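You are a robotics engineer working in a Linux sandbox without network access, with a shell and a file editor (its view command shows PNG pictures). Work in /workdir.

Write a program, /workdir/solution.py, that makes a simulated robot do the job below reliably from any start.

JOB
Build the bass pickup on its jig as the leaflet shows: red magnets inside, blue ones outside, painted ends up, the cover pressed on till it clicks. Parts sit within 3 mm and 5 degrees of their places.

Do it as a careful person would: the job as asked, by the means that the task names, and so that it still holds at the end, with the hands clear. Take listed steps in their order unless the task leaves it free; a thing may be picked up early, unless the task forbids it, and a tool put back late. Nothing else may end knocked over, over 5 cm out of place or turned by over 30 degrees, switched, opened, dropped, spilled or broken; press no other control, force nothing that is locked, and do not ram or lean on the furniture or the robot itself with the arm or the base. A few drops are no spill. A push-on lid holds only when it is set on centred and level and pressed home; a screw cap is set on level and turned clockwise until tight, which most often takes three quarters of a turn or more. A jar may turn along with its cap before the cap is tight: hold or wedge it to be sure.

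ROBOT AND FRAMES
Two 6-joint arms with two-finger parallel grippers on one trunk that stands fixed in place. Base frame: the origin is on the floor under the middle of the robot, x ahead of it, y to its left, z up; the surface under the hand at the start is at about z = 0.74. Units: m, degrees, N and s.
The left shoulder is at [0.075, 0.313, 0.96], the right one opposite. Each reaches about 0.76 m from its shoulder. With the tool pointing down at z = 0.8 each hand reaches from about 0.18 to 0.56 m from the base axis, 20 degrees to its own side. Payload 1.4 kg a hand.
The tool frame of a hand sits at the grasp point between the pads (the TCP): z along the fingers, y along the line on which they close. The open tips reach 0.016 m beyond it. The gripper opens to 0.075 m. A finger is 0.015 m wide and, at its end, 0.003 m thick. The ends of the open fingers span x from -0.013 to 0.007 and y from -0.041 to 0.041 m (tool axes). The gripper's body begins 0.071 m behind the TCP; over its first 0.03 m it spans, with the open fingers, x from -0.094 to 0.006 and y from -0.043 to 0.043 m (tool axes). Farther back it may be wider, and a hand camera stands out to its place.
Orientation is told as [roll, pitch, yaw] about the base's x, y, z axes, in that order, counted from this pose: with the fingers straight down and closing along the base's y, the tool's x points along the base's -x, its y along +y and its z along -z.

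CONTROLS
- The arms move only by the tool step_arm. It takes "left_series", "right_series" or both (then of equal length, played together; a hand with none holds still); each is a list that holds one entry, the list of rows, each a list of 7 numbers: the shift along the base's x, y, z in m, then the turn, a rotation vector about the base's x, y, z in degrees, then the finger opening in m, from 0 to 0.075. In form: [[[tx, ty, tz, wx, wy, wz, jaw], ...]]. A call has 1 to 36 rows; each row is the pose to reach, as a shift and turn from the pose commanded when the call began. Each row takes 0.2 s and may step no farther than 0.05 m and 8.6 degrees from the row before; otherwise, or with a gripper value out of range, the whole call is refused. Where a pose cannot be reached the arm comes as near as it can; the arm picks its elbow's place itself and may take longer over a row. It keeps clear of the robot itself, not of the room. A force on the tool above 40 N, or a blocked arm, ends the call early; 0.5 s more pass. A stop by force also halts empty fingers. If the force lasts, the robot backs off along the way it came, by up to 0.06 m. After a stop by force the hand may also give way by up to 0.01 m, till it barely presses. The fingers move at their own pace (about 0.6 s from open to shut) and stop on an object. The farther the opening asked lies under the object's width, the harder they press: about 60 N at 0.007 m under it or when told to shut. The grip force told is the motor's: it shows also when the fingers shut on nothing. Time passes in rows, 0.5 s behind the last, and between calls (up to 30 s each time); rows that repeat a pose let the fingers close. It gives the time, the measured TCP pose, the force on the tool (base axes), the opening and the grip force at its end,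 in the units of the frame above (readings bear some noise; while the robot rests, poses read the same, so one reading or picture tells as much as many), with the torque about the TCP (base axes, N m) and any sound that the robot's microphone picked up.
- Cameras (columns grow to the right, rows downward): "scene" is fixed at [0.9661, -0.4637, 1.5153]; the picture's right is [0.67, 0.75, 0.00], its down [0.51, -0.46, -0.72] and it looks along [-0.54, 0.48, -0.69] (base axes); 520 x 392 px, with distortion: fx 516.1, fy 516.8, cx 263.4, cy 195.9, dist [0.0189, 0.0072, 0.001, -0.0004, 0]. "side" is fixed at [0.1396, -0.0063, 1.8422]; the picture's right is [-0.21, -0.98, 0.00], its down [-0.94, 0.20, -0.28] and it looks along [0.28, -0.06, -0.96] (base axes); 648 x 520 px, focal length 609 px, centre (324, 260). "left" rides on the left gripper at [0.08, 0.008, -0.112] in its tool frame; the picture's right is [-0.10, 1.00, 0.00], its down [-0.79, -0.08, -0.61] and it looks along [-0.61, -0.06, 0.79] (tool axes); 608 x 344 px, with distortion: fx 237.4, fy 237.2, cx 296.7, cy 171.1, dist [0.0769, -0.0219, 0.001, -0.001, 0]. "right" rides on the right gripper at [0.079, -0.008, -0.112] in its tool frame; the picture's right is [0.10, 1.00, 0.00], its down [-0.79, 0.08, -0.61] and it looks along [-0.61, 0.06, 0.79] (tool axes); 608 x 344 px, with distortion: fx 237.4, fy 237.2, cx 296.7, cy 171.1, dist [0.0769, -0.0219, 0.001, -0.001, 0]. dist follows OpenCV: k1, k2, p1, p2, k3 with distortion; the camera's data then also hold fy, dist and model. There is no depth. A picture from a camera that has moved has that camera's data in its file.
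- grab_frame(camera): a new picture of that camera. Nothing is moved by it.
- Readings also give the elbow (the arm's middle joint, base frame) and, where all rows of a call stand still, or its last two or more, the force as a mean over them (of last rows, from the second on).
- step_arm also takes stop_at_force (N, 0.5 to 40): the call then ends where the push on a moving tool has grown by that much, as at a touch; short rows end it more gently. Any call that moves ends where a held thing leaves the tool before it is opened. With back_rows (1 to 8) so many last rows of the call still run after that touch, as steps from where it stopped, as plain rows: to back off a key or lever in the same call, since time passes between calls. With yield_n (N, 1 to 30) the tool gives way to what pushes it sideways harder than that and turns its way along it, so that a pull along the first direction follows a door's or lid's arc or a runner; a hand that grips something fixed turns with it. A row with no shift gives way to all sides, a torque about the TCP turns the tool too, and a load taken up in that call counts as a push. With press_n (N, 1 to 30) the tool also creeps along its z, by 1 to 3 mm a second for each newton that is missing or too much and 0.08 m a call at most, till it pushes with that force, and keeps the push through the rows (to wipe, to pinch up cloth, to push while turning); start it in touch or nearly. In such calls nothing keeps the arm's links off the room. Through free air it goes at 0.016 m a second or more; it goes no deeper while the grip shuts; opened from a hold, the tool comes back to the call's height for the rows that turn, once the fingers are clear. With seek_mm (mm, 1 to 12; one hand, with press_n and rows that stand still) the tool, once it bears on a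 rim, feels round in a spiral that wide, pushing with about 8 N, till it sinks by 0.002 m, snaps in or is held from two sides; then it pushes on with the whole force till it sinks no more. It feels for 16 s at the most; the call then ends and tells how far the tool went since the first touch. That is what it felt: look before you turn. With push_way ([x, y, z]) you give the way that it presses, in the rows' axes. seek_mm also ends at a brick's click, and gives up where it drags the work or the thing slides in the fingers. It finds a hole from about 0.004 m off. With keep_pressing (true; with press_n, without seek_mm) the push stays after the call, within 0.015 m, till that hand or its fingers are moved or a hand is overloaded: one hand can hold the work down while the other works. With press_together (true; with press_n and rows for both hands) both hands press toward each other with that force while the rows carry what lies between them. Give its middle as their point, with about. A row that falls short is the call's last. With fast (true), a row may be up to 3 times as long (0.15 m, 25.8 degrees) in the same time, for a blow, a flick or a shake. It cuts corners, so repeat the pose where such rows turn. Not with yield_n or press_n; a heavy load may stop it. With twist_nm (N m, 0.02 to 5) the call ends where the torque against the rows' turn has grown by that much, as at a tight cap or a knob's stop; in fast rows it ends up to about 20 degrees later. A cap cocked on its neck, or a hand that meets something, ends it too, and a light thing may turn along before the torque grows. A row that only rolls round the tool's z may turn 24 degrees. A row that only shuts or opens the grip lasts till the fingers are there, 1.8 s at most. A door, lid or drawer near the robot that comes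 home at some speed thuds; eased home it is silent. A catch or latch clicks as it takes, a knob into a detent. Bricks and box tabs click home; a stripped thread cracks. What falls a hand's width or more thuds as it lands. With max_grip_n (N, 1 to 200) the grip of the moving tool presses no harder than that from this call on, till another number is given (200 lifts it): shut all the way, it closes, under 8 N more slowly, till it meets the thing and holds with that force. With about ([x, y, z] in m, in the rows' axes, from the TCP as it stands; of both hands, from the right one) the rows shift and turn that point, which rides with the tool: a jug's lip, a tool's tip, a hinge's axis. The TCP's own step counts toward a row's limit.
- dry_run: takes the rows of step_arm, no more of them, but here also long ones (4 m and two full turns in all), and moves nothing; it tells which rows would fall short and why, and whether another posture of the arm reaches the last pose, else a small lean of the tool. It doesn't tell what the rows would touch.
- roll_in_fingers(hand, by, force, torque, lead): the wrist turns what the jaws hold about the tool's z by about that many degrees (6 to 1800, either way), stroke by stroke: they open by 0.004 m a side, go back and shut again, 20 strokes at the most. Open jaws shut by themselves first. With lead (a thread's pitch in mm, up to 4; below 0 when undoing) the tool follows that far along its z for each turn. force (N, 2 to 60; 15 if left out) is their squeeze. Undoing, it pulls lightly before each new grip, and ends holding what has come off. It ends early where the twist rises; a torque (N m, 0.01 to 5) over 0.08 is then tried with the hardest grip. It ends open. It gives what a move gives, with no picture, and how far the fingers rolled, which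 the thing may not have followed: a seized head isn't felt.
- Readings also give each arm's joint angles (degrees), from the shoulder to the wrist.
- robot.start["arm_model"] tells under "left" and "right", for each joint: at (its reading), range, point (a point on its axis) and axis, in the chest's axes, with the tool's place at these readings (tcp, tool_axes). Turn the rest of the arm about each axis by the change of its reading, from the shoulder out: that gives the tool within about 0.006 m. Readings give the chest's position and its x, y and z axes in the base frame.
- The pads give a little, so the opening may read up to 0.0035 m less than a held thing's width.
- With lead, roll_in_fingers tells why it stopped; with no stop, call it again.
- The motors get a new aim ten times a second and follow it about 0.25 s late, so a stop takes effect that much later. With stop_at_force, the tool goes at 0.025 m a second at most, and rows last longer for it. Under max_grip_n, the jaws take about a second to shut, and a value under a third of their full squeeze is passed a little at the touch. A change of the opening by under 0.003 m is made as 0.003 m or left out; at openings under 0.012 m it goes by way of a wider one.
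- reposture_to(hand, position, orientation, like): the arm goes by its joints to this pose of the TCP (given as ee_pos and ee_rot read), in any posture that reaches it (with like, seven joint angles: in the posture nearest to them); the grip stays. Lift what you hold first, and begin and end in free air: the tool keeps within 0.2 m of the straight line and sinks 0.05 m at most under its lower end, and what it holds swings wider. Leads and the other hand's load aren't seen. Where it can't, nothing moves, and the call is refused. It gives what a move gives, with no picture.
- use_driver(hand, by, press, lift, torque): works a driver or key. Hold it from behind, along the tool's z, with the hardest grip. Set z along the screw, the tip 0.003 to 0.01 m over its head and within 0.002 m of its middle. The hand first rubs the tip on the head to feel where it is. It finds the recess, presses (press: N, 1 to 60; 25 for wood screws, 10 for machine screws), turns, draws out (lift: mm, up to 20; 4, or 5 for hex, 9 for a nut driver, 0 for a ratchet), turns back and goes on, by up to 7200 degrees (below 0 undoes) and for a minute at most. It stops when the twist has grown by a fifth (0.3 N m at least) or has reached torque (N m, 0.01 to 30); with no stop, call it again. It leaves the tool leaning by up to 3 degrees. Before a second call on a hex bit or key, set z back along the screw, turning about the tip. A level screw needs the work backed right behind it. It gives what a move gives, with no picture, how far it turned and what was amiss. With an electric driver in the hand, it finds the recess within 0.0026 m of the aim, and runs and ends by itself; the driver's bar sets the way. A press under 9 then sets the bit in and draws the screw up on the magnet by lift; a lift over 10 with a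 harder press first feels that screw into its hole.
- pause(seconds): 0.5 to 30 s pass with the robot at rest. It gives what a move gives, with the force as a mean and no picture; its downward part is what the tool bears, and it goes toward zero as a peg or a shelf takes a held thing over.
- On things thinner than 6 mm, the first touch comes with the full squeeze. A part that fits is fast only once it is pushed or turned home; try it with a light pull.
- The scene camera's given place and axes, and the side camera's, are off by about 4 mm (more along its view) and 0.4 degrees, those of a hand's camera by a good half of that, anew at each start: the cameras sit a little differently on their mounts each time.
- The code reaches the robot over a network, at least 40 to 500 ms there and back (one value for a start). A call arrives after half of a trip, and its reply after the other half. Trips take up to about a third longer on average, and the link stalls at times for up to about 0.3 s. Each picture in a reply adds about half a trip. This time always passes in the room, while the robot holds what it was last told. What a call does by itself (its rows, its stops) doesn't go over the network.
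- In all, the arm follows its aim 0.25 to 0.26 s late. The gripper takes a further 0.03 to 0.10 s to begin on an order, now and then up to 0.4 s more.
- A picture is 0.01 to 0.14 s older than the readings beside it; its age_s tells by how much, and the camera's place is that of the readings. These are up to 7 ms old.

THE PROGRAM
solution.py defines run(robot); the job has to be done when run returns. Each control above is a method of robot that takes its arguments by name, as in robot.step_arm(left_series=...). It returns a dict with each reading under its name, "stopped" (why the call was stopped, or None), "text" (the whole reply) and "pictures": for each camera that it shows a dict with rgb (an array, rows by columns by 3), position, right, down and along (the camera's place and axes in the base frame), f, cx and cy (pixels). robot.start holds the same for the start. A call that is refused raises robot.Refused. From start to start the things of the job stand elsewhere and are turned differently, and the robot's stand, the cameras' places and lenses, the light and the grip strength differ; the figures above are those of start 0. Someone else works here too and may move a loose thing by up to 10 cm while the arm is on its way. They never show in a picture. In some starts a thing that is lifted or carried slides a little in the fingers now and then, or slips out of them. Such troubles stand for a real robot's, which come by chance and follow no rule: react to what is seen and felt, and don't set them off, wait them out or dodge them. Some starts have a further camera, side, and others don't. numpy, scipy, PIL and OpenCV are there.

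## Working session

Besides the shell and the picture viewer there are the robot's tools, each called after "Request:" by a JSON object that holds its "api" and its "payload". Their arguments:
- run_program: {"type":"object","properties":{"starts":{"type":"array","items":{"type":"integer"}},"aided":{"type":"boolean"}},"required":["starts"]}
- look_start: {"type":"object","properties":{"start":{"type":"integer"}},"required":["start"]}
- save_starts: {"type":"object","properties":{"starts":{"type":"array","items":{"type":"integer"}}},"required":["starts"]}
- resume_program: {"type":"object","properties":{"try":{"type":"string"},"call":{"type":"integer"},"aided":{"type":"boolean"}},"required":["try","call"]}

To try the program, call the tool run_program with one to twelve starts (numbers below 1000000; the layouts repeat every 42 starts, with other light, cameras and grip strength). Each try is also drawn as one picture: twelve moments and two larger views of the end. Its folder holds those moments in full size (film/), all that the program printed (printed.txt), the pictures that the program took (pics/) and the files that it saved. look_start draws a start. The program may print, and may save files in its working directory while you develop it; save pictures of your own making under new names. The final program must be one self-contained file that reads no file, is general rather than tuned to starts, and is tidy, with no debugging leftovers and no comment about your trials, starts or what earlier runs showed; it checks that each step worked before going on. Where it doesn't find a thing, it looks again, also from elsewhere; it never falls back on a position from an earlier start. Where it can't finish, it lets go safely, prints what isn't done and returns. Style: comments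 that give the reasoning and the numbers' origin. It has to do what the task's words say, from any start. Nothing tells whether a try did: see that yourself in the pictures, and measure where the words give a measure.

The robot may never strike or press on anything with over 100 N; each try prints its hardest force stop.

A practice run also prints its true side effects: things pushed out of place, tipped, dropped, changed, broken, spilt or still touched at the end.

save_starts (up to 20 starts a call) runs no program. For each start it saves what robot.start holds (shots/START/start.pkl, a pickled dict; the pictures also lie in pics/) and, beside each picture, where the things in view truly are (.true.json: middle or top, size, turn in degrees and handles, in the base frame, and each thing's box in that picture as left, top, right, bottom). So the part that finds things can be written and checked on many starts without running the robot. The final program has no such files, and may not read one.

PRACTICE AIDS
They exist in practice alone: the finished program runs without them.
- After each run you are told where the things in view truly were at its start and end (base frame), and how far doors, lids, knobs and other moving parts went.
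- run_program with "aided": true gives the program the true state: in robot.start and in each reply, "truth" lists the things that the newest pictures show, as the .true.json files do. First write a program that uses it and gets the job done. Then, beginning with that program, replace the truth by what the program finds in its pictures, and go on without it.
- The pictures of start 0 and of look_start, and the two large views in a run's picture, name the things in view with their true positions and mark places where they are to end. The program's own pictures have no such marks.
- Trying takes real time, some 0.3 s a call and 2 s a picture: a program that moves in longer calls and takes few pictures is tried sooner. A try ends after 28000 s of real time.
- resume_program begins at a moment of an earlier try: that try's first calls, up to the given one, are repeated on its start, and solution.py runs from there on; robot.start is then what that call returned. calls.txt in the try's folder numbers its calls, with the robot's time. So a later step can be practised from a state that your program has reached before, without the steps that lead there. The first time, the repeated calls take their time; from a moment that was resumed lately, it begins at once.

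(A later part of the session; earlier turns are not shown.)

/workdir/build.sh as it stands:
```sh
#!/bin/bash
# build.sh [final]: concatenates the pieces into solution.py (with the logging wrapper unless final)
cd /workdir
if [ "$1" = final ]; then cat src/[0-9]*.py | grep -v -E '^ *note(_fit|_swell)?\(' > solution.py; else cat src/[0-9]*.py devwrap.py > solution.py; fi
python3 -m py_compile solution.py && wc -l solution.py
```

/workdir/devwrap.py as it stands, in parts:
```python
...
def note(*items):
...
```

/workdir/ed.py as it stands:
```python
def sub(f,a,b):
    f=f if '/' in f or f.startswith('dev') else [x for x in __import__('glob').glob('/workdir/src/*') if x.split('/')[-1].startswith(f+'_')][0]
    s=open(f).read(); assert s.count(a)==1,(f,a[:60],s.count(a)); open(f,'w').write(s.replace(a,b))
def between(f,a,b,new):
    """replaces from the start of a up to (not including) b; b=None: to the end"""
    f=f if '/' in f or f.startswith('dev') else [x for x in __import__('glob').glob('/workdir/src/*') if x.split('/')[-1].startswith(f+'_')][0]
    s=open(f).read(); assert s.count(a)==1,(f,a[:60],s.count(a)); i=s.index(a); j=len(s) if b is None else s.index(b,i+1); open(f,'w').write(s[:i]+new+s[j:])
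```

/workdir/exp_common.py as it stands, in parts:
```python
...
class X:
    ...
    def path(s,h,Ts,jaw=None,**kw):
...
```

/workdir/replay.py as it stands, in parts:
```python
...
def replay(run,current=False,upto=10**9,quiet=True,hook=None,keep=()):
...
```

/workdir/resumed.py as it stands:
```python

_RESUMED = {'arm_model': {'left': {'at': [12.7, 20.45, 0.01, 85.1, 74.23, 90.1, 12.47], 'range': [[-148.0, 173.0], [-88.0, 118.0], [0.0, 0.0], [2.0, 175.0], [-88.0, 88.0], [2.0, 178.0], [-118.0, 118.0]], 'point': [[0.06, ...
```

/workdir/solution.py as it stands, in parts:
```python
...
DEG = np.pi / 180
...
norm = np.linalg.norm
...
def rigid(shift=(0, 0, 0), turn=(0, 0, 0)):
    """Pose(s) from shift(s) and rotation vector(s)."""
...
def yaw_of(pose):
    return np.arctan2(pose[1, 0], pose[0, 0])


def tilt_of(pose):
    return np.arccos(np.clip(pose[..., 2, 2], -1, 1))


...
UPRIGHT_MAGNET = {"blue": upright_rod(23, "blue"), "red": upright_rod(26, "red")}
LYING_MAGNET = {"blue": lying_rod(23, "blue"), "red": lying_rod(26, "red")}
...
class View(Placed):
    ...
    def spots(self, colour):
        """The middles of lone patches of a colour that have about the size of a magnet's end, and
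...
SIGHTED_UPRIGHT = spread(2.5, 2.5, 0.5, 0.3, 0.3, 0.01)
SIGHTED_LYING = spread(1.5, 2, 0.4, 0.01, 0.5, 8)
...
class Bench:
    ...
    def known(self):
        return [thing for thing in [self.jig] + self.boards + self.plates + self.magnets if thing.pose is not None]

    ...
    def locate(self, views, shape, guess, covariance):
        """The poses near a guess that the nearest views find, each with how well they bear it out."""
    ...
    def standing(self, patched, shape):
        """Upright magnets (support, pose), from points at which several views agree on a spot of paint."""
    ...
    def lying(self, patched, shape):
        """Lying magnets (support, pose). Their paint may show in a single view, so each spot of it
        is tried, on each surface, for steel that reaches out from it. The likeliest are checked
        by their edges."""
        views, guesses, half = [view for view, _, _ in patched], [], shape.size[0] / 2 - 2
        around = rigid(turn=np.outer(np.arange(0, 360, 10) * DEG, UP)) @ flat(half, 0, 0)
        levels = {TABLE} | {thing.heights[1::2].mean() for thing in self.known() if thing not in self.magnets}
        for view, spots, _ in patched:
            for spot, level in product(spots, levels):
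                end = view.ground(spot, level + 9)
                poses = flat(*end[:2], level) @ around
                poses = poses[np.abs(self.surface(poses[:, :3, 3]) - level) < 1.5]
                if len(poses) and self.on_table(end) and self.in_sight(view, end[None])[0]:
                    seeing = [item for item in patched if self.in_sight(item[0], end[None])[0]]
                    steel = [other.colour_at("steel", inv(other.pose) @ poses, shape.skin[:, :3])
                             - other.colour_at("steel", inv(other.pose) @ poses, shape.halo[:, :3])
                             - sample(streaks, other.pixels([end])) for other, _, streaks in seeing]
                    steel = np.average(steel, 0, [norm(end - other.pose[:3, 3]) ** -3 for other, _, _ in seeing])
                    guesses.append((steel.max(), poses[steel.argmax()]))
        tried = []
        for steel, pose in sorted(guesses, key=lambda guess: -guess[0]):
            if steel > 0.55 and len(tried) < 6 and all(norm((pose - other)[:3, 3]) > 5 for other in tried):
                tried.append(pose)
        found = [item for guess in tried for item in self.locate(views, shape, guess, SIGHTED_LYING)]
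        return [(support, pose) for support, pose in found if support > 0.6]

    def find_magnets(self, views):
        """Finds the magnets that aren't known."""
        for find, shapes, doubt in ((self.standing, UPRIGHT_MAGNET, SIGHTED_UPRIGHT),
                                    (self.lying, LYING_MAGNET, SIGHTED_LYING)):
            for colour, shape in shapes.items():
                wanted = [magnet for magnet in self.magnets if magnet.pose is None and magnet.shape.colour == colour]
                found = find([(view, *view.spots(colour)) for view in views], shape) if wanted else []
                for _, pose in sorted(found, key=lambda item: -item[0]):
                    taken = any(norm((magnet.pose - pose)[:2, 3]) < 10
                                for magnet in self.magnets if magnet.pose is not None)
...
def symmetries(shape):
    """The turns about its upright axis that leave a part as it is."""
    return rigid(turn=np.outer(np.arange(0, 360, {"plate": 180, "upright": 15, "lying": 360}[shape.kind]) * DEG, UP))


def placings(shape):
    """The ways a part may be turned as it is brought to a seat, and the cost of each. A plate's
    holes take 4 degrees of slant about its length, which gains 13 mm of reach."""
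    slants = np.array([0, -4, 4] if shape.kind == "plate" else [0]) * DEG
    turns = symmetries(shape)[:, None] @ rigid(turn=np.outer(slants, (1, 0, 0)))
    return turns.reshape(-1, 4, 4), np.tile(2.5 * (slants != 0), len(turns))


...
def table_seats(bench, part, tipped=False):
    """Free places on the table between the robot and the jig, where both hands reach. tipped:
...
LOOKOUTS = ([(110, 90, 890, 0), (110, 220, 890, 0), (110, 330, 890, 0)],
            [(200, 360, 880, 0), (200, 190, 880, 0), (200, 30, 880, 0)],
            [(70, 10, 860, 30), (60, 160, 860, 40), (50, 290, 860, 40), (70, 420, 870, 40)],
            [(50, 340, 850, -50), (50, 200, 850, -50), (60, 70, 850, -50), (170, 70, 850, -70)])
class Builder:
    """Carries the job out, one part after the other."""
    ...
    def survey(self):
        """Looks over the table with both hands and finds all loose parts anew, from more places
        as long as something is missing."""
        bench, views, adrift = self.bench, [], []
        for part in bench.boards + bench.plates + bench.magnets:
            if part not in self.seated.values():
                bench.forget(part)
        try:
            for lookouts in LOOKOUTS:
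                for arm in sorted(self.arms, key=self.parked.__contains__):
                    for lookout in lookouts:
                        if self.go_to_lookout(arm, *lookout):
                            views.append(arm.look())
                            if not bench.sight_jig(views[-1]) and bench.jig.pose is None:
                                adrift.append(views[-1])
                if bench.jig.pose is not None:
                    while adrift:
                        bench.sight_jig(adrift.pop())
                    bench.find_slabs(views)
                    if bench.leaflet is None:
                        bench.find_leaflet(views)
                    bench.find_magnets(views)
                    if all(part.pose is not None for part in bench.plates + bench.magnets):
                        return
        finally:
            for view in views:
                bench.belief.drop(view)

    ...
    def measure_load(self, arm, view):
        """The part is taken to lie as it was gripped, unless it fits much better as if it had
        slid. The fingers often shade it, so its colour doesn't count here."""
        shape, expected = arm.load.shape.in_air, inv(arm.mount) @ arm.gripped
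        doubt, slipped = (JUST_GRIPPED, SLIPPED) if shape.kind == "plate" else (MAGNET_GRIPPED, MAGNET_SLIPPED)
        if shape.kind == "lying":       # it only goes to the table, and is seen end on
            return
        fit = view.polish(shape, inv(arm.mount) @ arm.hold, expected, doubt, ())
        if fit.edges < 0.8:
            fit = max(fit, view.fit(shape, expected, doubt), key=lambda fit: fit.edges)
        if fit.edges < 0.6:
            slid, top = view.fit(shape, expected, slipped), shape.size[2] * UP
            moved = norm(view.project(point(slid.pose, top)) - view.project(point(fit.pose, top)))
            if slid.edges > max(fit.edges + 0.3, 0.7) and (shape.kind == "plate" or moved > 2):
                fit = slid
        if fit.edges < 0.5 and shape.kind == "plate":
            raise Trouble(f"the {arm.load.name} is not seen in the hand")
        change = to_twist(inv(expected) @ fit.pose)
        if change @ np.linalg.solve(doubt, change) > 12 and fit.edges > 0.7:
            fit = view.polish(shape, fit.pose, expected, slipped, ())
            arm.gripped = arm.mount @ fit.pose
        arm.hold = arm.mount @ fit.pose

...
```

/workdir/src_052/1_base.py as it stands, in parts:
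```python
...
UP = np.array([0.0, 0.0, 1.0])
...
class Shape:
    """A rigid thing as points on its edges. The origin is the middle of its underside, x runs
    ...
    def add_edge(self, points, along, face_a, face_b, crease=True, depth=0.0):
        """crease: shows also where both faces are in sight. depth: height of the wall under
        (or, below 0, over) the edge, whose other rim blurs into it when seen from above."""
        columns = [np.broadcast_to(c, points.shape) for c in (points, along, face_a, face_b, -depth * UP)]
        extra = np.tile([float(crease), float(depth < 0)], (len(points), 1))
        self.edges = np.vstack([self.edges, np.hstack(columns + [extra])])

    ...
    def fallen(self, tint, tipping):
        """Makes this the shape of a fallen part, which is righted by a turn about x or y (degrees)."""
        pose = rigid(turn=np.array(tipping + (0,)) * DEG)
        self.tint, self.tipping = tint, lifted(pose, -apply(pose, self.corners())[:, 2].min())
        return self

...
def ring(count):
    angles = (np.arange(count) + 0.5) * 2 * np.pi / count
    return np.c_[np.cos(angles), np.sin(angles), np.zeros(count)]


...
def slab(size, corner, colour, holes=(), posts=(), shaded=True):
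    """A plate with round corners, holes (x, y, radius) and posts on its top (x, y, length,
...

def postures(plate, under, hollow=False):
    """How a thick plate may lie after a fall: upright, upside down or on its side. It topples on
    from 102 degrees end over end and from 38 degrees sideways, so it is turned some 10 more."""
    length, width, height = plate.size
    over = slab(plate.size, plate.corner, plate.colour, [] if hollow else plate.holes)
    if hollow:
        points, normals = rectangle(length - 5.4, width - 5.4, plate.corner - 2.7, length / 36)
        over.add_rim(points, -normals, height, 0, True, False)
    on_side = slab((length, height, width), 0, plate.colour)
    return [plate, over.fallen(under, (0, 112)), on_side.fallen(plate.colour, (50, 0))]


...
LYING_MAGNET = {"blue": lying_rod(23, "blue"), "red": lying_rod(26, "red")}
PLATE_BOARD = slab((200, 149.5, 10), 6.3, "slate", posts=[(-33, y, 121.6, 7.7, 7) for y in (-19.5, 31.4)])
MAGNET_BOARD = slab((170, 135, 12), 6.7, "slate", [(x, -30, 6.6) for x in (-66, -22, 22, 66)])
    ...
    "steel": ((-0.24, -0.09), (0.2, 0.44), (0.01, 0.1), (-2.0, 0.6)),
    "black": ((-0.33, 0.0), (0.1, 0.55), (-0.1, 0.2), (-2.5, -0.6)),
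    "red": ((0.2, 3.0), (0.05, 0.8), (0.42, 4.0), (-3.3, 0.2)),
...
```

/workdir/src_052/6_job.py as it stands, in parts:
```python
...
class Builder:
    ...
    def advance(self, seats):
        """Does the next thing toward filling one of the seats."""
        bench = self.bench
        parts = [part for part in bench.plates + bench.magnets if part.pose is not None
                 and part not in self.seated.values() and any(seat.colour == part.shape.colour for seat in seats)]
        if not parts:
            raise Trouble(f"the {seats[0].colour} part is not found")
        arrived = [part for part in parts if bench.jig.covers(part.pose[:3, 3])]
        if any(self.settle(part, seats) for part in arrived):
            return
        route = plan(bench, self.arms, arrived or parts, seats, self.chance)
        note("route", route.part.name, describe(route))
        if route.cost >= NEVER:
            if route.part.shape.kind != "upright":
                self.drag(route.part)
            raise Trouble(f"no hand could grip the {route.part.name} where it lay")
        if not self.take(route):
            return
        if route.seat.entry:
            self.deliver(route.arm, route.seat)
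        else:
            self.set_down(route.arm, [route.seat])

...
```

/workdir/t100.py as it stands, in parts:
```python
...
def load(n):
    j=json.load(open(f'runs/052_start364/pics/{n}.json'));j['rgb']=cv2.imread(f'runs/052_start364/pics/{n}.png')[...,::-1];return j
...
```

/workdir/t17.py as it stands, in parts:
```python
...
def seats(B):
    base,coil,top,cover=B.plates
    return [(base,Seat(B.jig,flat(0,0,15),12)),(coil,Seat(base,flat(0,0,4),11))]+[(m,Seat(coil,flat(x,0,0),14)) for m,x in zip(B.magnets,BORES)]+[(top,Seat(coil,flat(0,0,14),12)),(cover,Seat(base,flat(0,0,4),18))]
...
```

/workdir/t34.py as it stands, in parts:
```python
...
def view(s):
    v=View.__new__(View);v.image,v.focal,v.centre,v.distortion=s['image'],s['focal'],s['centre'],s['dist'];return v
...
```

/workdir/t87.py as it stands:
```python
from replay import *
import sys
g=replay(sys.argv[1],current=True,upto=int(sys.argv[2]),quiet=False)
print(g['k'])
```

```bash
cd /workdir && cat > p53.py <<'E'
from ed import *
sub('1','''def postures(plate, under, hollow=False):''','''def overturned_rod(length, colour):
    """On its painted end, it shows little but the flat of its other end, which mirrors the ceiling.
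    The hand can't turn it half round in one go, so it is laid down first: let go at 60 degrees,
    it has little way to fall, while the fingertips stay 6 mm over the table."""
    shape, out = Shape((12, 12, length), colour, 6, "upright"), ring(24)
    shape.swell = 0.5
    shape.add_edge(out * 4.8 + length * UP, np.cross(UP, out), UP, out)
    shape.skin, shape.halo = (np.c_[out * radius + length * UP, out * 0 + UP] for radius in (3, 9))
    return shape.fallen("pale steel", (0, 60))


def postures(plate, under, hollow=False):''')
sub('1','''PLATE_BOARD = slab(''','''OVERTURNED_MAGNET = {"blue": overturned_rod(23, "blue"), "red": overturned_rod(26, "red")}
PLATE_BOARD = slab(''')
sub('1','''    "black": ((-0.33''','''    "pale steel": ((-0.26, -0.08), (0.16, 0.46), (-0.02, 0.12), (-0.6, 0.8)),
    "black": ((-0.33''')
E
python p53.py; grep -n "note" src/4_world.py; sed -n '/def standing/,/def find_leaflet/p' src/4_world.py | grep -n -B2 -A2 note; cat devwrap.py | sed -n 70,140p
```

```text
149:        note("slabs", thing.name, [(round(s, 2), thing.postures.index(h), p[:3, 3].round()) for s, h, p in found])
228:                note("lying", shape.colour, steel, pose[:3, 3].round(), yaw_of(pose) / DEG)
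41-            if steel > 0.55 and len(tried) < 6 and all(norm((pose - other)[:3, 3]) > 5 for other in tried):
42-                tried.append(pose)
43:                note("lying", shape.colour, steel, pose[:3, 3].round(), yaw_of(pose) / DEG)
44-        found = [item for guess in tried for item in self.locate(views, shape, guess, SIGHTED_LYING)]
45-        return [(support, pose) for support, pose in found if support > 0.6]
    view.__dict__.setdefault("fits", []).append((shape, fit, ()))


_look = Arm.look


def _draw(view):
    k = 2
    im = cv2.resize(np.ascontiguousarray(np.clip(view.image, 0, 255).astype(np.uint8)[..., ::-1]), None, fx=k, fy=k, interpolation=cv2.INTER_CUBIC)
    row = 0
    for shape, fit, blockers in getattr(view, "fits", [])[-12:]:
        if fit.seen > 0:
            c = (0, 255, 0) if fit.good else (0, 0, 255)
            for p in view.outline(shape, fit.pose, blockers)[1]:
                cv2.circle(im, tuple(np.round(((p + .5) * k - .5) * 16).astype(int)), 14, c, -1, cv2.LINE_AA, 4)
            row += 1
            cv2.putText(im, f"{shape.colour} e{fit.edges:.2f} c{fit.colour:.2f} s{fit.seen:.2f} z{fit.surprise:.0f}", (4, 18 * row), 0, 0.55, c, 1, cv2.LINE_AA)
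    _os.makedirs("fits", exist_ok=True)
    cv2.imwrite(f"fits/{view.call:03d}.jpg", im, [cv2.IMWRITE_JPEG_QUALITY, 88])


def _logged_look(self):
    if DRAW and _STATE.get("view") is not None:
        _draw(_STATE["view"])
    view = _look(self)
    view.call, _STATE["view"] = _STATE["calls"], view
    return view


Arm.look = _logged_look
_run = run


def run(robot):
    t0 = _time.process_time()
    _out = open("notes.txt", "w") if not _STATE.get("replay") else None
    _STATE["out"] = _out
    try:
        _run(_Logged(robot))
    except Exception:
        print(_tb.format_exc()[-400:])
    finally:
        if DRAW and _STATE.get("view") is not None:
            _draw(_STATE["view"])
        if not _STATE.get("replay"):
            _pickle.dump(_STATE["log"], open("log.pkl", "wb"))
        print(f"cpu {_time.process_time() - t0:.0f} s, calls {_STATE['calls']}, t {_STATE['log'][-1][2].get('t')}")


def _keep_surveys(g, folder):
    """saves what each round of a survey starts from"""
    find, survey, st = g["Bench"].find_slabs, g["Builder"].survey, {}
    def things(b): return [b.jig] + b.boards + b.plates + b.magnets
    def _survey(self):
        st["first"] = None
        survey(self)
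    def _find(self, views):
        if st["first"] is None:
            st["first"] = [(t.pose, t.former, t.shape.kind) for t in things(self)]
        find(self, views)
        _os.makedirs(folder, exist_ok=True)
        _pickle.dump(dict(views=[dict(call=v.call, pose=v.pose, clear=np.packbits(v.clear > 0), wood=v.wood) for v in views], things=st["first"],
                          leaflet=self.leaflet and (self.leaflet.pose, self.leaflet.shape.size)), open(f"{folder}/{g['_STATE']['calls']:04d}.pkl", "wb"))
    g["Bench"].find_slabs, g["Builder"].survey = _find, _survey


if __name__ != "sol":
    _keep_surveys(globals(), "surveys")
```

```bash
cd /workdir && cat > p54.py <<'E'
from ed import *
sub('4','''        tried = []
        for steel, pose in sorted(guesses, key=lambda guess: -guess[0]):
            if steel > 0.55 and len(tried) < 6 and all(norm((pose - other)[:3, 3]) > 5 for other in tried):
                tried.append(pose)
                note("lying", shape.colour, steel, pose[:3, 3].round(), yaw_of(pose) / DEG)
        found = [item for guess in tried for item in self.locate(views, shape, guess, SIGHTED_LYING)]
        return [(support, pose) for support, pose in found if support > 0.6]

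    def find_magnets(self, views):
        """Finds the magnets that aren't known."""
        for find, shapes, doubt in ((self.standing, UPRIGHT_MAGNET, SIGHTED_UPRIGHT),
                                    (self.lying, LYING_MAGNET, SIGHTED_LYING)):
            for colour, shape in shapes.items():
                wanted = [magnet for magnet in self.magnets if magnet.pose is None and magnet.shape.colour == colour]
                found = find([(view, *view.spots(colour)) for view in views], shape) if wanted else []
''','''        return self.borne_out(views, shape, [guess for guess in guesses if guess[0] > 0.55], SIGHTED_LYING, 0.6)

    def overturned(self, patched, shape):
        """Magnets on their painted ends (support, pose). Labels and the plugs' tips give pale spots
        as well, so the edges have to show in more than one view."""
        return self.borne_out([view for view, _, _ in patched], shape, self.standing(patched, shape),
                              SIGHTED_UPRIGHT, 1.0)

    def borne_out(self, views, shape, guesses, doubt, least):
        """What the edges give at least that support (support, pose) at the six best guesses (score, pose)."""
        tried = []
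        for score, pose in sorted(guesses, key=lambda guess: -guess[0]):
            if len(tried) < 6 and all(norm((pose - other)[:3, 3]) > 5 for other in tried):
                tried.append(pose)
                note(shape.tint, shape.colour, score, pose[:3, 3].round(), yaw_of(pose) / DEG)
        found = [item for guess in tried for item in self.locate(views, shape, guess, doubt)]
        note("  borne out", [(round(s, 2), p[:3, 3].round()) for s, p in found])
        return [(support, pose) for support, pose in found if support > least]

    def find_magnets(self, views, last):
        """Finds the magnets that aren't known. One on its painted end doesn't show its colour, so it
        is looked for only in the last round, when it is sure which one is missing."""
        searches = [(self.standing, UPRIGHT_MAGNET, SIGHTED_UPRIGHT), (self.lying, LYING_MAGNET, SIGHTED_LYING)]
        for find, shapes, doubt in searches + last * [(self.overturned, OVERTURNED_MAGNET, SIGHTED_UPRIGHT)]:
            for colour, shape in shapes.items():
                wanted = [magnet for magnet in self.magnets if magnet.pose is None and magnet.shape.colour == colour]
                end = colour if shape.kind == "lying" else shape.tint
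                found = find([(view, *view.spots(end)) for view in views], shape) if wanted else []
''')
sub('6','bench.find_magnets(views)','bench.find_magnets(views, last=lookouts is LOOKOUTS[-1])')
sub('6','''        if shape.kind == "lying":       # it only goes to the table, and is seen end on
            return''','''        if shape.kind != "plate" and shape.tipping is not None:     # it only goes to the table, and shows little
            return''')
sub('5','''    holes take 4 degrees of slant about its length, which gains 13 mm of reach."""
    slants = np.array([0, -4, 4] if shape.kind == "plate" else [0]) * DEG
    turns = symmetries(shape)[:, None] @ rigid(turn=np.outer(slants, (1, 0, 0)))
''','''    holes take 4 degrees of slant about its length, which gains 13 mm of reach. A fallen part is
    tipped along the pads, or it would come to lie on a finger."""
    slants = np.array([0, -4, 4] if shape.kind == "plate" else [0]) * DEG
    turns = np.array([turn for turn in symmetries(shape) if shape.tipping is None or abs(turn[0, 1]) < 0.1])
    turns = turns[:, None] @ rigid(turn=np.outer(slants, (1, 0, 0)))
''')
E
python p54.py && ./build.sh && python - <<'E'
import pickle
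S=pickle.load(open('/workdir/shots/364/start.pkl','rb'))
open('/workdir/resumed.py','w').write('\n_RESUMED = '+repr({'arm_model':S['arm_model']})+'\nSETBACKS = 3\n')
E
ls runs | grep 049_start | head -3; timeout 500 python t87.py 049_start305 60 | tail -15; cat resumed.py >> solution.py
```

```text
2210 solution.py
049_start254
049_start255
049_start272
  coil [ 596.50 -253.70  751.60] -165 0 
  top plate [566.50 206.90 756.70] 180 1 
  cover [452.00 246.90 739.70] -95 1 
  blue magnet [ 485.20 -265.70  740.00] 0 0 
  red magnet [ 480.50 -184.50  740.00] 0 0 
  red magnet [ 529.60 -119.70  740.00] 0 0 
  blue magnet [ 502.30 -111.00  740.00] -113 0
[48] route baseplate left c10.4 lean16 x55 z0.1 yaw105
[57] descend baseplate [ 0.83  0.88 -1.78] -0.71 
[58] gap 41.90
[60] slid [ 1.03  0.25 -4.34  0.27 -5.24 -0.29] [ 1.14  0.20 -5.21  0.07 -5.82 -0.27]
[60] hold [ 1.14  0.20 -5.21  0.07 -5.82 -0.27]
[60] deliver 1.63 4 0.00
cpu 124 s, calls 60, t None
62
```

Request:
{"api": "resume_program", "payload": {"try": "052_start364", "call": 150, "aided": false}}

```text
start 364: the program ran to its end; ended at 1212 s after 373 calls; force stops 0; side effects: none; picture: runs/054_start364/film.png
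truly, at the start (base frame, m): brass baseplate middle [0.491, 0.39, 0.764], turned -8.0 degrees; copper coil middle [0.553, -0.06, 0.759], turned -64.0 degrees; short magnet middle [0.443, -0.052, 0.752], turned -16.0 degrees; tall magnet middle [0.431, -0.206, 0.753], turned 4.0 degrees; tall magnet middle [0.467, -0.018, 0.753], turned 19.0 degrees; short magnet middle [0.435, -0.111, 0.752], turned 67.0 degrees; top plate middle [0.523, 0.303, 0.759], turned -1.0 degrees; pickup cover middle [0.522, 0.233, 0.76], turned -1.0 degrees; yellow patch plug middle [0.51, -0.286, 0.747], turned 2.0 degrees; yellow patch lead middle [0.53, -0.409, 0.743]; yellow patch plug middle [0.55, -0.286, 0.747], turned 2.0 degrees; plate board middle [0.516, 0.306, 0.748], turned -91.0 degrees; blue patch plug middle [0.59, -0.286, 0.747], turned 2.0 degrees; blue patch lead middle [0.61, -0.409, 0.743]; pickup jig middle [0.52, 0.1, 0.753], turned -90.0 degrees; blue patch plug middle [0.63, -0.286, 0.747], turned 2.0 degrees
truly, at the end (base frame, m): brass baseplate middle [0.52, 0.1, 0.763], turned -90.0 degrees; copper coil middle [0.519, 0.101, 0.768], turned 90.0 degrees; short magnet middle [0.519, 0.071, 0.772], turned 93.0 degrees; tall magnet middle [0.519, 0.091, 0.774], turned 80.0 degrees; tall magnet middle [0.519, 0.11, 0.774], turned -116.0 degrees; short magnet middle [0.519, 0.13, 0.772], turned 118.0 degrees; top plate middle [0.519, 0.1, 0.777], turned -90.0 degrees; pickup cover middle [0.52, 0.1, 0.771], turned -90.0 degrees; red patch plug middle [0.51, 0.485, 0.747], turned -178.0 degrees; yellow patch plug middle [0.51, -0.286, 0.747], turned 2.0 degrees; yellow patch lead middle [0.53, -0.409, 0.743]; plate board middle [0.516, 0.306, 0.748], turned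 -91.0 degrees; red patch plug middle [0.55, 0.485, 0.747], turned -178.0 degrees; yellow patch plug middle [0.55, -0.286, 0.747], turned 2.0 degrees; green patch plug middle [0.59, 0.485, 0.747], turned -178.0 degrees; blue patch plug middle [0.59, -0.286, 0.747], turned 2.0 degrees
truly, parts that move: middle fret slides from 0 (shut) to 2 (open) mm: 0 at the start, 0 to 0 on the way, 0 at the end
Setback: the blue magnet is not where it was
The pickup is built and its cover has clicked.
cpu 218 s, calls 370, t 1211.7
```

```bash
cd /workdir && cat runs/054_start364/notes.txt | cut -c1-210 | grep -v "descend\|hold\|gauge" | head -120
```

```text
[15]   borne out []
[15] survey 
  jig [514.30  99.40 740.00] -90 0 
  plate board [510.00 305.80 740.00] -91 0 
  magnet board [ 513.70 -117.60  740.00] -90 0 
  coil [514.10  99.90 760.50] -90 1 
  top plate [516.60 303.10 756.60] 179 1 
  cover [515.90 233.00 749.50] 179 0 
  blue magnet [ 429.70 -112.40  740.00] 0 0 
  red magnet [514.20 109.70 760.50] 0 0 
  red magnet [ 427.40 -207.20  740.00] 0 0
[29]   borne out []
[29] survey 
  jig [513.10  98.80 740.00] -90 0 
  plate board [509.00 305.20 740.00] -91 0 
  magnet board [ 512.30 -118.20  740.00] -90 0 
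  coil [513.00  99.30 760.60] -90 1 
  top plate [515.60 302.50 756.60] 179 1 
  cover [514.90 232.40 749.50] 179 0 
  blue magnet [ 428.40 -112.90  740.00] -0 0 
  red magnet [513.10 109.10 760.50] -0 0 
  red magnet [ 425.90 -207.70  740.00] -0 0
[47]   borne out []
[47] survey 
  jig [513.10  98.30 740.00] -90 0 
  plate board [509.20 304.90 740.00] -91 0 
  magnet board [ 511.90 -118.50  740.00] -90 0 
  baseplate [513.10  98.70 755.90] -90 1 
  coil [512.90  99.00 760.50] -90 1 
  top plate [515.80 302.10 756.60] 179 1 
  cover [514.90 232.10 749.50] 179 0 
  blue magnet [ 428.00 -113.20  740.00] -0 0 
  red magnet [513.00 108.70 760.50] -0 0 
  red magnet [ 425.40 -208.00  740.00] -0 0
[65]   borne out []
[65] pale steel blue 11.52 [472.00 -21.00 740.00] 0.00
[65] pale steel blue 2.86 [645.00 -81.00 740.00] 0.00
[65] pale steel blue 2.69 [657.00 -68.00 740.00] 0.00
[65] pale steel blue 2.52 [633.00 -33.00 740.00] 0.00
[65] pale steel blue 2.15 [640.00 -83.00 740.00] 0.00
[65] pale steel blue 1.70 [665.00 -69.00 740.00] 0.00
[65]   borne out [(np.float64(2.72), array([471.00, -21.00, 740.00])), (np.float64(2.72), array([471.00, -21.00, 740.00])), (np.float64(2.72), array([471.00, -21.00, 740.00])), (np.float64(0.11), array([651.00,
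[65] survey 
  jig [512.70  97.90 740.00] -90 0 
  plate board [509.00 304.50 740.00] -91 0 
  magnet board [ 511.20 -118.90  740.00] -90 0 
  baseplate [512.70  98.30 755.90] -90 1 
  coil [512.50  98.60 760.50] -90 1 
  top plate [515.60 301.70 756.60] 179 1 
  cover [514.60 231.70 749.50] 179 0 
  blue magnet [ 427.30 -113.50  740.00] -0 0 
  red magnet [512.60 108.30 760.50] -0 0 
  red magnet [ 424.60 -208.30  740.00] -0 0 
  blue magnet [470.80 -21.10 740.10] 0 0
[67] left baseplate 0.39 -0.12 0.44
[69] left coil 0.37 -0.30 0.89
[71] left red magnet 0.49 -0.58 0.17
[71] route blue magnet left c0.3 lean16 x-1 z12.7 yaw75 ->rest [370.00  20.00]
[78] gap 10.50
[80] deliver 0.00 0.50
[85] down [369.34  20.98 742.09] 59.90
[102] steel blue 0.98 [364.00  33.00 740.00] 90.00
[102]   borne out [(np.float64(2.33), array([363.00,  32.00, 740.00])), (np.float64(2.45), array([365.00,  33.00, 740.00])), (np.float64(2.45), array([365.00,  33.00, 740.00]))]
[102] survey 
  jig [512.80  97.10 740.00] -90 0 
  plate board [509.40 303.70 740.00] -91 0 
  magnet board [ 511.30 -119.70  740.00] -90 0 
  baseplate [512.70  97.60 756.10] -90 0 
  coil [512.70  97.90 761.10] -90 0 
  top plate [515.90 300.90 756.90] 179 0 
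  cover [514.90 230.80 749.60] 179 0 
  blue magnet [ 427.20 -113.80  740.00] 0 0 
  red magnet [512.70 107.70 761.10] -90 0 
  red magnet [ 422.70 -207.60  740.00] 0 0 
  blue magnet [364.80  33.00 740.00] 88 0
[102] route blue magnet left c0.6 lean16 x-1 z12.7 yaw-165
[107] TROUBLE the blue magnet is not where it was
[125] steel blue 0.97 [363.00  33.00 740.00] 90.00
[125]   borne out [(np.float64(2.21), array([362.00,  32.00, 740.00])), (np.float64(2.24), array([364.00,  32.00, 740.00])), (np.float64(2.28), array([364.00,  33.00, 740.00]))]
[125] survey 
  jig [512.30  96.60 740.00] -90 0 
  plate board [509.00 303.20 740.00] -91 0 
  magnet board [ 510.60 -120.20  740.00] -90 0 
  baseplate [512.20  97.10 756.10] -90 0 
  coil [512.20  97.40 761.10] -90 0 
  top plate [515.50 300.50 756.80] 179 1 
  cover [514.60 230.50 749.50] 179 0 
  blue magnet [331.60 -96.60 740.00] 0 0 
  red magnet [512.20 107.20 761.10] -90 0 
  red magnet [ 421.80 -208.10  740.00] 0 0 
  blue magnet [364.10  32.70 739.90] 89 0
[125] route blue magnet left c3.0 lean12 x-1 z12.6 yaw30
[142] gap 10.50
[144] deliver 0.00 5.50 0.00
[148] thread [ 0.64 -2.23  7.18 -0.51 -0.14  0.15] [ 0.00  0.98  0.00 -0.18 -0.15  0.00]
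[150] thread [ 1.70 -2.66  6.85 -0.65 -0.45  0.21] [ 0.00  0.99  0.00 -0.08 -0.46  0.00]
[152] thread [ 1.17 -3.55  6.77 -0.93 -0.30  0.22] [ 0.00  0.96  0.00  0.13 -0.28  0.00]
[154] thread [ 0.57 -2.66  7.01 -0.80 -0.14  0.24] [ 0.00  0.96  0.00 -0.07 -0.13  0.00]
[156] thread [ 0.24  1.46 -3.71  0.48 -0.08  0.23] [ 0.00  0.01  0.00 -0.33 -0.10  0.00]
[156] threaded
[158] down 1.30 10.13 0.01
[160] down 1.28 10.07 0.01
[161] deliver 0.00 5.50 0.00
[165] thread [ 0.33 -0.39  7.07  0.03  0.20  0.12] [ 0.00  0.95  0.00 -0.55 -0.11  0.00]
[167] thread [ 0.49 -2.56  7.17 -0.53  0.21  0.10] [ 0.00  0.97  0.00 -0.09 -0.11  0.00]
[169] thread [ 0.13  0.95 -4.24  0.66  0.25  0.02] [ 0.00  0.01  0.00 -0.21 -0.06  0.00]
[169] threaded
[171] down 0.41 3.02 0.00
[176] left blue magnet 0.21 -0.48 0.48
[176] route blue magnet right c1.4 lean-36 x1 z5.2 yaw89 ->rest [370.00  20.00]
[185] gap 10.50
[187] deliver 0.00 0.50
[191] down [371.12  22.17 752.00] 75.50
[209] survey 
  jig [512.40  96.50 740.00] -90 0 
  plate board [509.50 303.10 740.00] -91 0 
  magnet board [ 510.40 -120.40  740.00] -90 0 
  baseplate [512.40  96.90 756.10] -90 0 
  coil [512.30  97.10 761.10] -91 1 
  top plate [515.90 300.30 757.10] 179 2 
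```

```bash
cd /workdir && cat > e7.py <<'E'


# experiment: one magnet is first laid down and then stood on its painted end, to practise the recovery
_exp = {"stage": 0, "colour": None}
_goals, _set_down, _advance, _init = goals, Builder.set_down, Builder.advance, Builder.__init__
def _exp_init(self, robot):
    _init(self, robot)
    _exp["colour"] = ("red", "blue")[int(robot.start["left_ee_pos"][0] * 1e4) % 2]
    _exp["pick"] = int(robot.start["left_ee_pos"][1] * 1e4) % 3
def goals(bench, part, seats):
    if part.shape.colour != _exp["colour"] or _exp["stage"] >= 2:
        return _goals(bench, part, seats)
    before = part.shape.tipping
    part.shape.fallen(part.shape.tint, (0, 60) if part.shape.kind == "upright" else (0, -76))
    out = table_seats(bench, part, True)
    part.shape.tipping = before
    if part.shape.kind == "upright":
        return out[:8:2]
    k = min(_exp["pick"], len(out) // 8 - 1)
    return out[8 * k:8 * k + 8]
_placings = placings
def placings(shape):
    turns, cost = _placings(shape)
    if shape.kind == "upright" and _exp["stage"] < 2 and shape.colour == _exp["colour"]:
        return turns[::12], cost[::12]
    return turns, cost
def _exp_set_down(self, arm, seats):
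    if tilt_of(seats[0].pose) > 0.5 and _exp["stage"] < 2 and arm.load.shape.colour == _exp["colour"]:
        _exp["stage"] = 1 if arm.load.shape.kind == "upright" else 2
        note("EXP stage", _exp["stage"], _exp["colour"])
    _set_down(self, arm, seats)
_plan = plan
def plan(bench, arms, parts, seats, chance):
    if _exp["stage"] < 2:
        lying = [p for p in parts if p.shape.colour == _exp["colour"] and p.shape.kind == "lying"]
        parts = lying or [p for p in parts if p.shape.colour == _exp["colour"]] or parts
    return _plan(bench, arms, parts, seats, chance)
Builder.set_down, Builder.__init__ = _exp_set_down, _exp_init
SETBACKS = 5
E
./build.sh && cat e7.py >> solution.py && python -m py_compile solution.py && python - <<'E'
import sys
sys.path.insert(0,'/workdir')
from replay import *
def hook(g): exec(open('/workdir/e7.py').read(),g)
g=replay('049_start305',current=True,upto=16,quiet=True,hook=hook)
b=g['builder'];B=b.bench
print(g['_exp'],[ (m.name,m.shape.kind) for m in B.magnets])
import time
for c in ('red','blue'):
    g['_exp']['colour']=c
    ms=[m for m in B.magnets if m.pose is not None]
    for p in B.plates[:2]:
        if p.pose is None: print('missing',p.name)
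    t=time.time();r=g['plan'](B,b.arms,ms,b.steps['magnets'],b.chance);print(c,g['describe'](r),time.time()-t)
E
```

```text
2210 solution.py
{'stage': 0, 'colour': 'blue', 'pick': 2} [('blue magnet', 'upright'), ('red magnet', 'upright'), ('red magnet', 'upright'), ('blue magnet', 'lying')]
red right c0.3 lean16 x-1 z15.7 yaw75 ->rest [390.00   0.00] 3.1565980911254883
blue right c2.1 lean-40 x-6 z5.6 yaw68 ->rest [350.00 -60.00] 2.149749517440796
```

Request:
{"api": "run_program", "payload": {"starts": [352,353,354,355,356,357], "aided": false}}

```text
start 352: the program ran to its end; ended at 2110 s after 720 calls; force stops 0; side effects: none; picture: runs/055_start352/film.png
truly, at the start (base frame, m): brass baseplate middle [0.414, 0.345, 0.762], turned 176.0 degrees; copper coil middle [0.505, -0.165, 0.759], turned -90.0 degrees; short magnet middle [0.51, -0.066, 0.752], turned -34.0 degrees; tall magnet middle [0.394, -0.245, 0.753], turned 160.0 degrees; tall magnet middle [0.44, -0.187, 0.758], turned -90.0 degrees; short magnet middle [0.378, -0.193, 0.752], turned 150.0 degrees; top plate middle [0.451, 0.263, 0.759], turned -5.0 degrees; pickup cover middle [0.445, 0.193, 0.76], turned -5.0 degrees; plate board middle [0.445, 0.266, 0.748], turned -95.0 degrees; red patch plug middle [0.46, 0.435, 0.747], turned -178.0 degrees; red patch plug middle [0.5, 0.435, 0.747], turned -178.0 degrees; pickup jig middle [0.47, 0.05, 0.753], turned -90.0 degrees; magnet board middle [0.47, -0.165, 0.746], turned -90.0 degrees; green patch plug middle [0.54, 0.435, 0.747], turned -178.0 degrees; green patch plug middle [0.58, 0.435, 0.747], turned -178.0 degrees; red patch lead middle [0.481, 0.559, 0.743]
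truly, at the end (base frame, m): brass baseplate middle [0.47, 0.049, 0.763], turned 90.0 degrees; copper coil middle [0.469, 0.05, 0.768], turned -90.0 degrees; short magnet middle [0.318, -0.004, 0.751], turned 64.0 degrees; tall magnet middle [0.469, 0.06, 0.774], turned 85.0 degrees; tall magnet middle [0.468, 0.04, 0.774], turned -165.0 degrees; short magnet middle [0.469, 0.02, 0.773], turned 88.0 degrees; top plate middle [0.451, 0.263, 0.759], turned -5.0 degrees; pickup cover middle [0.445, 0.193, 0.76], turned -5.0 degrees; yellow patch plug middle [0.46, -0.336, 0.747], turned 2.0 degrees; red patch plug middle [0.46, 0.435, 0.747], turned -178.0 degrees; yellow patch lead middle [0.48, -0.459, 0.743]; yellow patch plug middle [0.5, -0.336, 0.747], turned 2.0 degrees; plate board middle [0.445, 0.266, 0.748], turned -95.0 degrees; red patch plug middle [0.5, 0.435, 0.747], turned -178.0 degrees; blue patch plug middle [0.54, -0.336, 0.747], turned 2.0 degrees; red patch lead middle [0.481, 0.559, 0.743]
truly, parts that move: middle fret slides from 0 (shut) to 2 (open) mm: 0 at the start, 0 to 0 on the way, 0 at the end
Setback: the blue magnet is not where it was
Setback: the blue magnet is not where it was
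Setback: the blue magnet is not where it was
Setback: the blue magnet is not where it was
Setback: the blue magnet is not where it was
Setback: the blue magnet is not where it was
Setback: the blue magnet is not where it was
Not done: magnets, top plate, cover
cpu 679 s, calls 720, t 2109.4

start 353: the program ran to its end; ended at 1270 s after 491 calls; force stops 0; side effects: none; picture: runs/055_start353/film.png
truly, at the start (base frame, m): brass baseplate middle [0.383, 0.212, 0.759], turned 8.0 degrees; copper coil middle [0.384, -0.348, 0.756], turned 171.0 degrees; short magnet middle [0.505, -0.169, 0.752], turned 52.0 degrees; tall magnet middle [0.383, -0.274, 0.753], turned 68.0 degrees; tall magnet middle [0.39, -0.31, 0.753], turned 12.0 degrees; short magnet middle [0.391, -0.23, 0.752], turned -101.0 degrees; top plate middle [0.46, 0.153, 0.759], turned 4.0 degrees; pickup cover middle [0.465, 0.083, 0.76], turned 4.0 degrees; magnet board middle [0.47, -0.265, 0.746], turned -90.0 degrees; plate board middle [0.453, 0.155, 0.748], turned -86.0 degrees; pickup jig middle [0.47, -0.05, 0.753], turned -90.0 degrees; pickup leaflet middle [0.631, -0.033, 0.883], turned -90.0 degrees; yellow patch plug middle [0.46, -0.436, 0.747], turned 2.0 degrees; red patch plug middle [0.46, 0.335, 0.747], turned -178.0 degrees; yellow patch plug middle [0.5, -0.436, 0.747], turned 2.0 degrees; red patch plug middle [0.5, 0.335, 0.747], turned -178.0 degrees
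truly, at the end (base frame, m): brass baseplate middle [0.47, -0.05, 0.763], turned -90.0 degrees; copper coil middle [0.469, -0.05, 0.768], turned -90.0 degrees; short magnet middle [0.47, -0.079, 0.773], turned 121.0 degrees; tall magnet middle [0.469, -0.04, 0.774], turned -6.0 degrees; tall magnet middle [0.469, -0.059, 0.774], turned -62.0 degrees; short magnet middle [0.47, -0.021, 0.773], turned -170.0 degrees; top plate middle [0.469, -0.049, 0.777], turned -90.0 degrees; pickup cover middle [0.47, -0.05, 0.771], turned -90.0 degrees; red patch plug middle [0.46, 0.335, 0.747], turned -178.0 degrees; yellow patch plug middle [0.46, -0.436, 0.747], turned 2.0 degrees; red patch plug middle [0.5, 0.335, 0.747], turned -178.0 degrees; yellow patch plug middle [0.5, -0.436, 0.747], turned 2.0 degrees; magnet board middle [0.47, -0.265, 0.746], turned -90.0 degrees; green patch plug middle [0.54, 0.335, 0.747], turned -178.0 degrees; yellow patch lead middle [0.48, -0.559, 0.743]; blue patch plug middle [0.54, -0.436, 0.747], turned 2.0 degrees
truly, parts that move: middle fret slides from 0 (shut) to 2 (open) mm: 0 at the start, 0 to 0 on the way, 0 at the end
Setback: the blue magnet is not where it was
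The pickup is built and its cover has clicked.
cpu 400 s, calls 491, t 1270.3

start 354: the program ran to its end; ended at 1501 s after 562 calls; force stops 0; side effects: none; picture: runs/055_start354/film.png
truly, at the start (base frame, m): brass baseplate middle [0.583, 0.208, 0.76], turned -171.0 degrees; copper coil middle [0.48, -0.236, 0.759], turned -14.0 degrees; short magnet middle [0.443, -0.293, 0.752], turned 56.0 degrees; tall magnet middle [0.525, -0.169, 0.753], turned -176.0 degrees; tall magnet middle [0.428, -0.328, 0.753], turned 10.0 degrees; short magnet middle [0.49, -0.331, 0.756], turned -90.0 degrees; top plate middle [0.527, 0.162, 0.759], turned 0.0 degrees; pickup cover middle [0.426, 0.246, 0.75], turned -90.0 degrees; magnet board middle [0.52, -0.265, 0.746], turned -90.0 degrees; pickup jig middle [0.52, -0.05, 0.753], turned -90.0 degrees; yellow patch plug middle [0.51, -0.436, 0.747], turned 2.0 degrees; plate board middle [0.52, 0.165, 0.748], turned -90.0 degrees; yellow patch plug middle [0.55, -0.436, 0.747], turned 2.0 degrees; blue patch plug middle [0.59, -0.436, 0.747], turned 2.0 degrees; pickup leaflet middle [0.684, -0.05, 0.883], turned -90.0 degrees; blue patch plug middle [0.63, -0.436, 0.747], turned 2.0 degrees
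truly, at the end (base frame, m): brass baseplate middle [0.52, -0.05, 0.763], turned 90.0 degrees; copper coil middle [0.52, -0.05, 0.768], turned 90.0 degrees; short magnet middle [0.52, -0.08, 0.773], turned 148.0 degrees; tall magnet middle [0.52, -0.06, 0.774], turned -147.0 degrees; tall magnet middle [0.519, -0.04, 0.774], turned -135.0 degrees; short magnet middle [0.52, -0.021, 0.773], turned -164.0 degrees; top plate middle [0.519, -0.05, 0.777], turned -89.0 degrees; pickup cover middle [0.52, -0.05, 0.771], turned -90.0 degrees; red patch plug middle [0.51, 0.335, 0.747], turned -178.0 degrees; yellow patch plug middle [0.51, -0.436, 0.747], turned 2.0 degrees; red patch lead middle [0.531, 0.459, 0.743]; red patch plug middle [0.55, 0.335, 0.747], turned -178.0 degrees; yellow patch plug middle [0.55, -0.436, 0.747], turned 2.0 degrees; magnet board middle [0.52, -0.265, 0.746], turned -90.0 degrees; yellow patch lead middle [0.53, -0.559, 0.743]; green patch plug middle [0.59, 0.335, 0.747], turned -178.0 degrees
truly, parts that move: middle fret slides from 0 (shut) to 2 (open) mm: 0 at the start, 0 to 0 on the way, 0 at the end
Setback: the blue magnet is not where it should be
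Setback: the blue magnet is not where it was
Setback: the blue magnet is not where it was
The pickup is built and its cover has clicked.
cpu 533 s, calls 562, t 1500.9

start 355: the program ran to its end; ended at 1782 s after 664 calls; force stops 0; side effects: none; picture: runs/055_start355/film.png
truly, at the start (base frame, m): brass baseplate middle [0.463, 0.3, 0.76], turned -177.0 degrees; copper coil middle [0.555, -0.215, 0.759], turned -90.0 degrees; short magnet middle [0.427, -0.128, 0.752], turned 114.0 degrees; tall magnet middle [0.46, -0.123, 0.753], turned 90.0 degrees; tall magnet middle [0.505, -0.121, 0.753], turned 164.0 degrees; short magnet middle [0.564, -0.309, 0.752], turned -114.0 degrees; top plate middle [0.527, 0.212, 0.759], turned 0.0 degrees; pickup cover middle [0.473, 0.143, 0.76], turned 158.0 degrees; plate board middle [0.52, 0.215, 0.748], turned -90.0 degrees; yellow patch plug middle [0.51, -0.386, 0.747], turned 2.0 degrees; red patch plug middle [0.51, 0.385, 0.747], turned -178.0 degrees; yellow patch lead middle [0.53, -0.509, 0.743]; yellow patch plug middle [0.55, -0.386, 0.747], turned 2.0 degrees; pickup jig middle [0.52, 0.0, 0.753], turned -90.0 degrees; red patch plug middle [0.55, 0.385, 0.747], turned -178.0 degrees; blue patch plug middle [0.59, -0.386, 0.747], turned 2.0 degrees
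truly, at the end (base frame, m): brass baseplate middle [0.52, 0.0, 0.763], turned 90.0 degrees; copper coil middle [0.519, 0.001, 0.768], turned -90.0 degrees; short magnet middle [0.52, 0.029, 0.773], turned -5.0 degrees; tall magnet middle [0.519, -0.009, 0.774], turned 156.0 degrees; tall magnet middle [0.519, 0.01, 0.774], turned -165.0 degrees; short magnet middle [0.519, -0.029, 0.773], turned -88.0 degrees; top plate middle [0.519, 0.0, 0.777], turned -91.0 degrees; pickup cover middle [0.52, 0.0, 0.771], turned 90.0 degrees; red patch plug middle [0.51, 0.385, 0.747], turned -178.0 degrees; yellow patch plug middle [0.51, -0.386, 0.747], turned 2.0 degrees; red patch plug middle [0.55, 0.385, 0.747], turned -178.0 degrees; red patch lead middle [0.531, 0.509, 0.743]; yellow patch plug middle [0.55, -0.386, 0.747], turned 2.0 degrees; yellow patch lead middle [0.53, -0.509, 0.743]; plate board middle [0.521, 0.215, 0.748], turned -90.0 degrees; green patch plug middle [0.59, 0.385, 0.747], turned -178.0 degrees
truly, parts that move: middle fret slides from 0 (shut) to 2 (open) mm: 0 at the start, 0 to 0 on the way, 0 at the end
Setback: the red magnet is not where it was
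The pickup is built and its cover has clicked.
cpu 493 s, calls 664, t 1781.7

start 356: the program ran to its end; ended at 1440 s after 559 calls; force stops 0; side effects: none; picture: runs/055_start356/film.png
truly, at the start (base frame, m): brass baseplate middle [0.488, 0.351, 0.757], turned -163.0 degrees; copper coil middle [0.534, -0.182, 0.759], turned 174.0 degrees; short magnet middle [0.546, -0.143, 0.756], turned -90.0 degrees; tall magnet middle [0.497, -0.061, 0.753], turned -127.0 degrees; tall magnet middle [0.49, -0.127, 0.753], turned -57.0 degrees; short magnet middle [0.546, -0.231, 0.756], turned -90.0 degrees; top plate middle [0.577, 0.262, 0.759], turned 0.0 degrees; pickup cover middle [0.577, 0.192, 0.76], turned 0.0 degrees; yellow patch plug middle [0.56, -0.336, 0.747], turned 2.0 degrees; yellow patch lead middle [0.58, -0.459, 0.743]; yellow patch plug middle [0.6, -0.336, 0.747], turned 2.0 degrees; red patch plug middle [0.56, 0.435, 0.747], turned -178.0 degrees; blue patch plug middle [0.64, -0.336, 0.747], turned 2.0 degrees; red patch lead middle [0.581, 0.559, 0.743]; blue patch lead middle [0.66, -0.459, 0.743]; red patch plug middle [0.6, 0.435, 0.747], turned -178.0 degrees
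truly, at the end (base frame, m): brass baseplate middle [0.569, 0.05, 0.763], turned -90.0 degrees; copper coil middle [0.569, 0.051, 0.768], turned -90.0 degrees; short magnet middle [0.569, 0.08, 0.773], turned -165.0 degrees; tall magnet middle [0.569, 0.042, 0.774], turned -105.0 degrees; tall magnet middle [0.569, 0.06, 0.774], turned -148.0 degrees; short magnet middle [0.569, 0.021, 0.773], turned 66.0 degrees; top plate middle [0.569, 0.051, 0.777], turned -90.0 degrees; pickup cover middle [0.569, 0.05, 0.771], turned -90.0 degrees; yellow patch plug middle [0.56, -0.336, 0.747], turned 2.0 degrees; red patch plug middle [0.56, 0.435, 0.747], turned -178.0 degrees; yellow patch lead middle [0.58, -0.459, 0.743]; yellow patch plug middle [0.6, -0.336, 0.747], turned 2.0 degrees; plate board middle [0.569, 0.266, 0.748], turned -90.0 degrees; red patch plug middle [0.6, 0.435, 0.747], turned -178.0 degrees; red patch lead middle [0.581, 0.559, 0.743]; blue patch plug middle [0.64, -0.336, 0.747], turned 2.0 degrees
Setback: the blue magnet is not where it was
The pickup is built and its cover has clicked.
cpu 549 s, calls 559, t 1440.2

start 357: the program ran to its end; ended at 1882 s after 763 calls; force stops 0; side effects: none; picture: runs/055_start357/film.png
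truly, at the start (base frame, m): brass baseplate middle [0.46, 0.247, 0.764], turned 74.0 degrees; copper coil middle [0.476, -0.244, 0.759], turned 163.0 degrees; short magnet middle [0.391, -0.17, 0.752], turned -148.0 degrees; tall magnet middle [0.426, -0.36, 0.753], turned -177.0 degrees; tall magnet middle [0.456, -0.166, 0.753], turned 139.0 degrees; short magnet middle [0.393, -0.25, 0.752], turned -36.0 degrees; top plate middle [0.477, 0.162, 0.759], turned 0.0 degrees; pickup cover middle [0.477, 0.092, 0.76], turned 0.0 degrees; pickup jig middle [0.47, -0.05, 0.753], turned -90.0 degrees; magnet board middle [0.47, -0.265, 0.746], turned -90.0 degrees; red patch lead middle [0.481, 0.459, 0.743]; red patch plug middle [0.46, 0.335, 0.747], turned -178.0 degrees; red patch plug middle [0.5, 0.335, 0.747], turned -178.0 degrees; pickup leaflet middle [0.634, -0.05, 0.883], turned -90.0 degrees; green patch lead middle [0.56, 0.459, 0.743]; green patch plug middle [0.54, 0.335, 0.747], turned -178.0 degrees
truly, at the end (base frame, m): brass baseplate middle [0.47, -0.051, 0.763], turned -90.0 degrees; copper coil middle [0.469, -0.05, 0.768], turned -90.0 degrees; short magnet middle [0.469, -0.08, 0.773], turned 140.0 degrees; tall magnet middle [0.469, -0.06, 0.774], turned 107.0 degrees; tall magnet middle [0.469, -0.041, 0.774], turned 64.0 degrees; short magnet middle [0.469, -0.021, 0.773], turned -111.0 degrees; top plate middle [0.469, -0.05, 0.777], turned -90.0 degrees; pickup cover middle [0.47, -0.051, 0.771], turned -90.0 degrees; yellow patch plug middle [0.46, -0.436, 0.747], turned 2.0 degrees; red patch plug middle [0.46, 0.335, 0.747], turned -178.0 degrees; red patch lead middle [0.481, 0.459, 0.743]; yellow patch plug middle [0.5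, -0.436, 0.747], turned 2.0 degrees; red patch plug middle [0.5, 0.335, 0.747], turned -178.0 degrees; magnet board middle [0.47, -0.265, 0.746], turned -90.0 degrees; yellow patch lead middle [0.48, -0.559, 0.743]; blue patch plug middle [0.54, -0.436, 0.747], turned 2.0 degrees
truly, parts that move: middle fret slides from 0 (shut) to 2 (open) mm: 0 at the start, 0 to 0 on the way, 0 at the end
Setback: the blue magnet is not where it was
Setback: the blue magnet is not where it was
Setback: the blue magnet is not where it was
Setback: the blue magnet is not where it was
The pickup is built and its cover has clicked.
cpu 682 s, calls 763, t 1881.9
```

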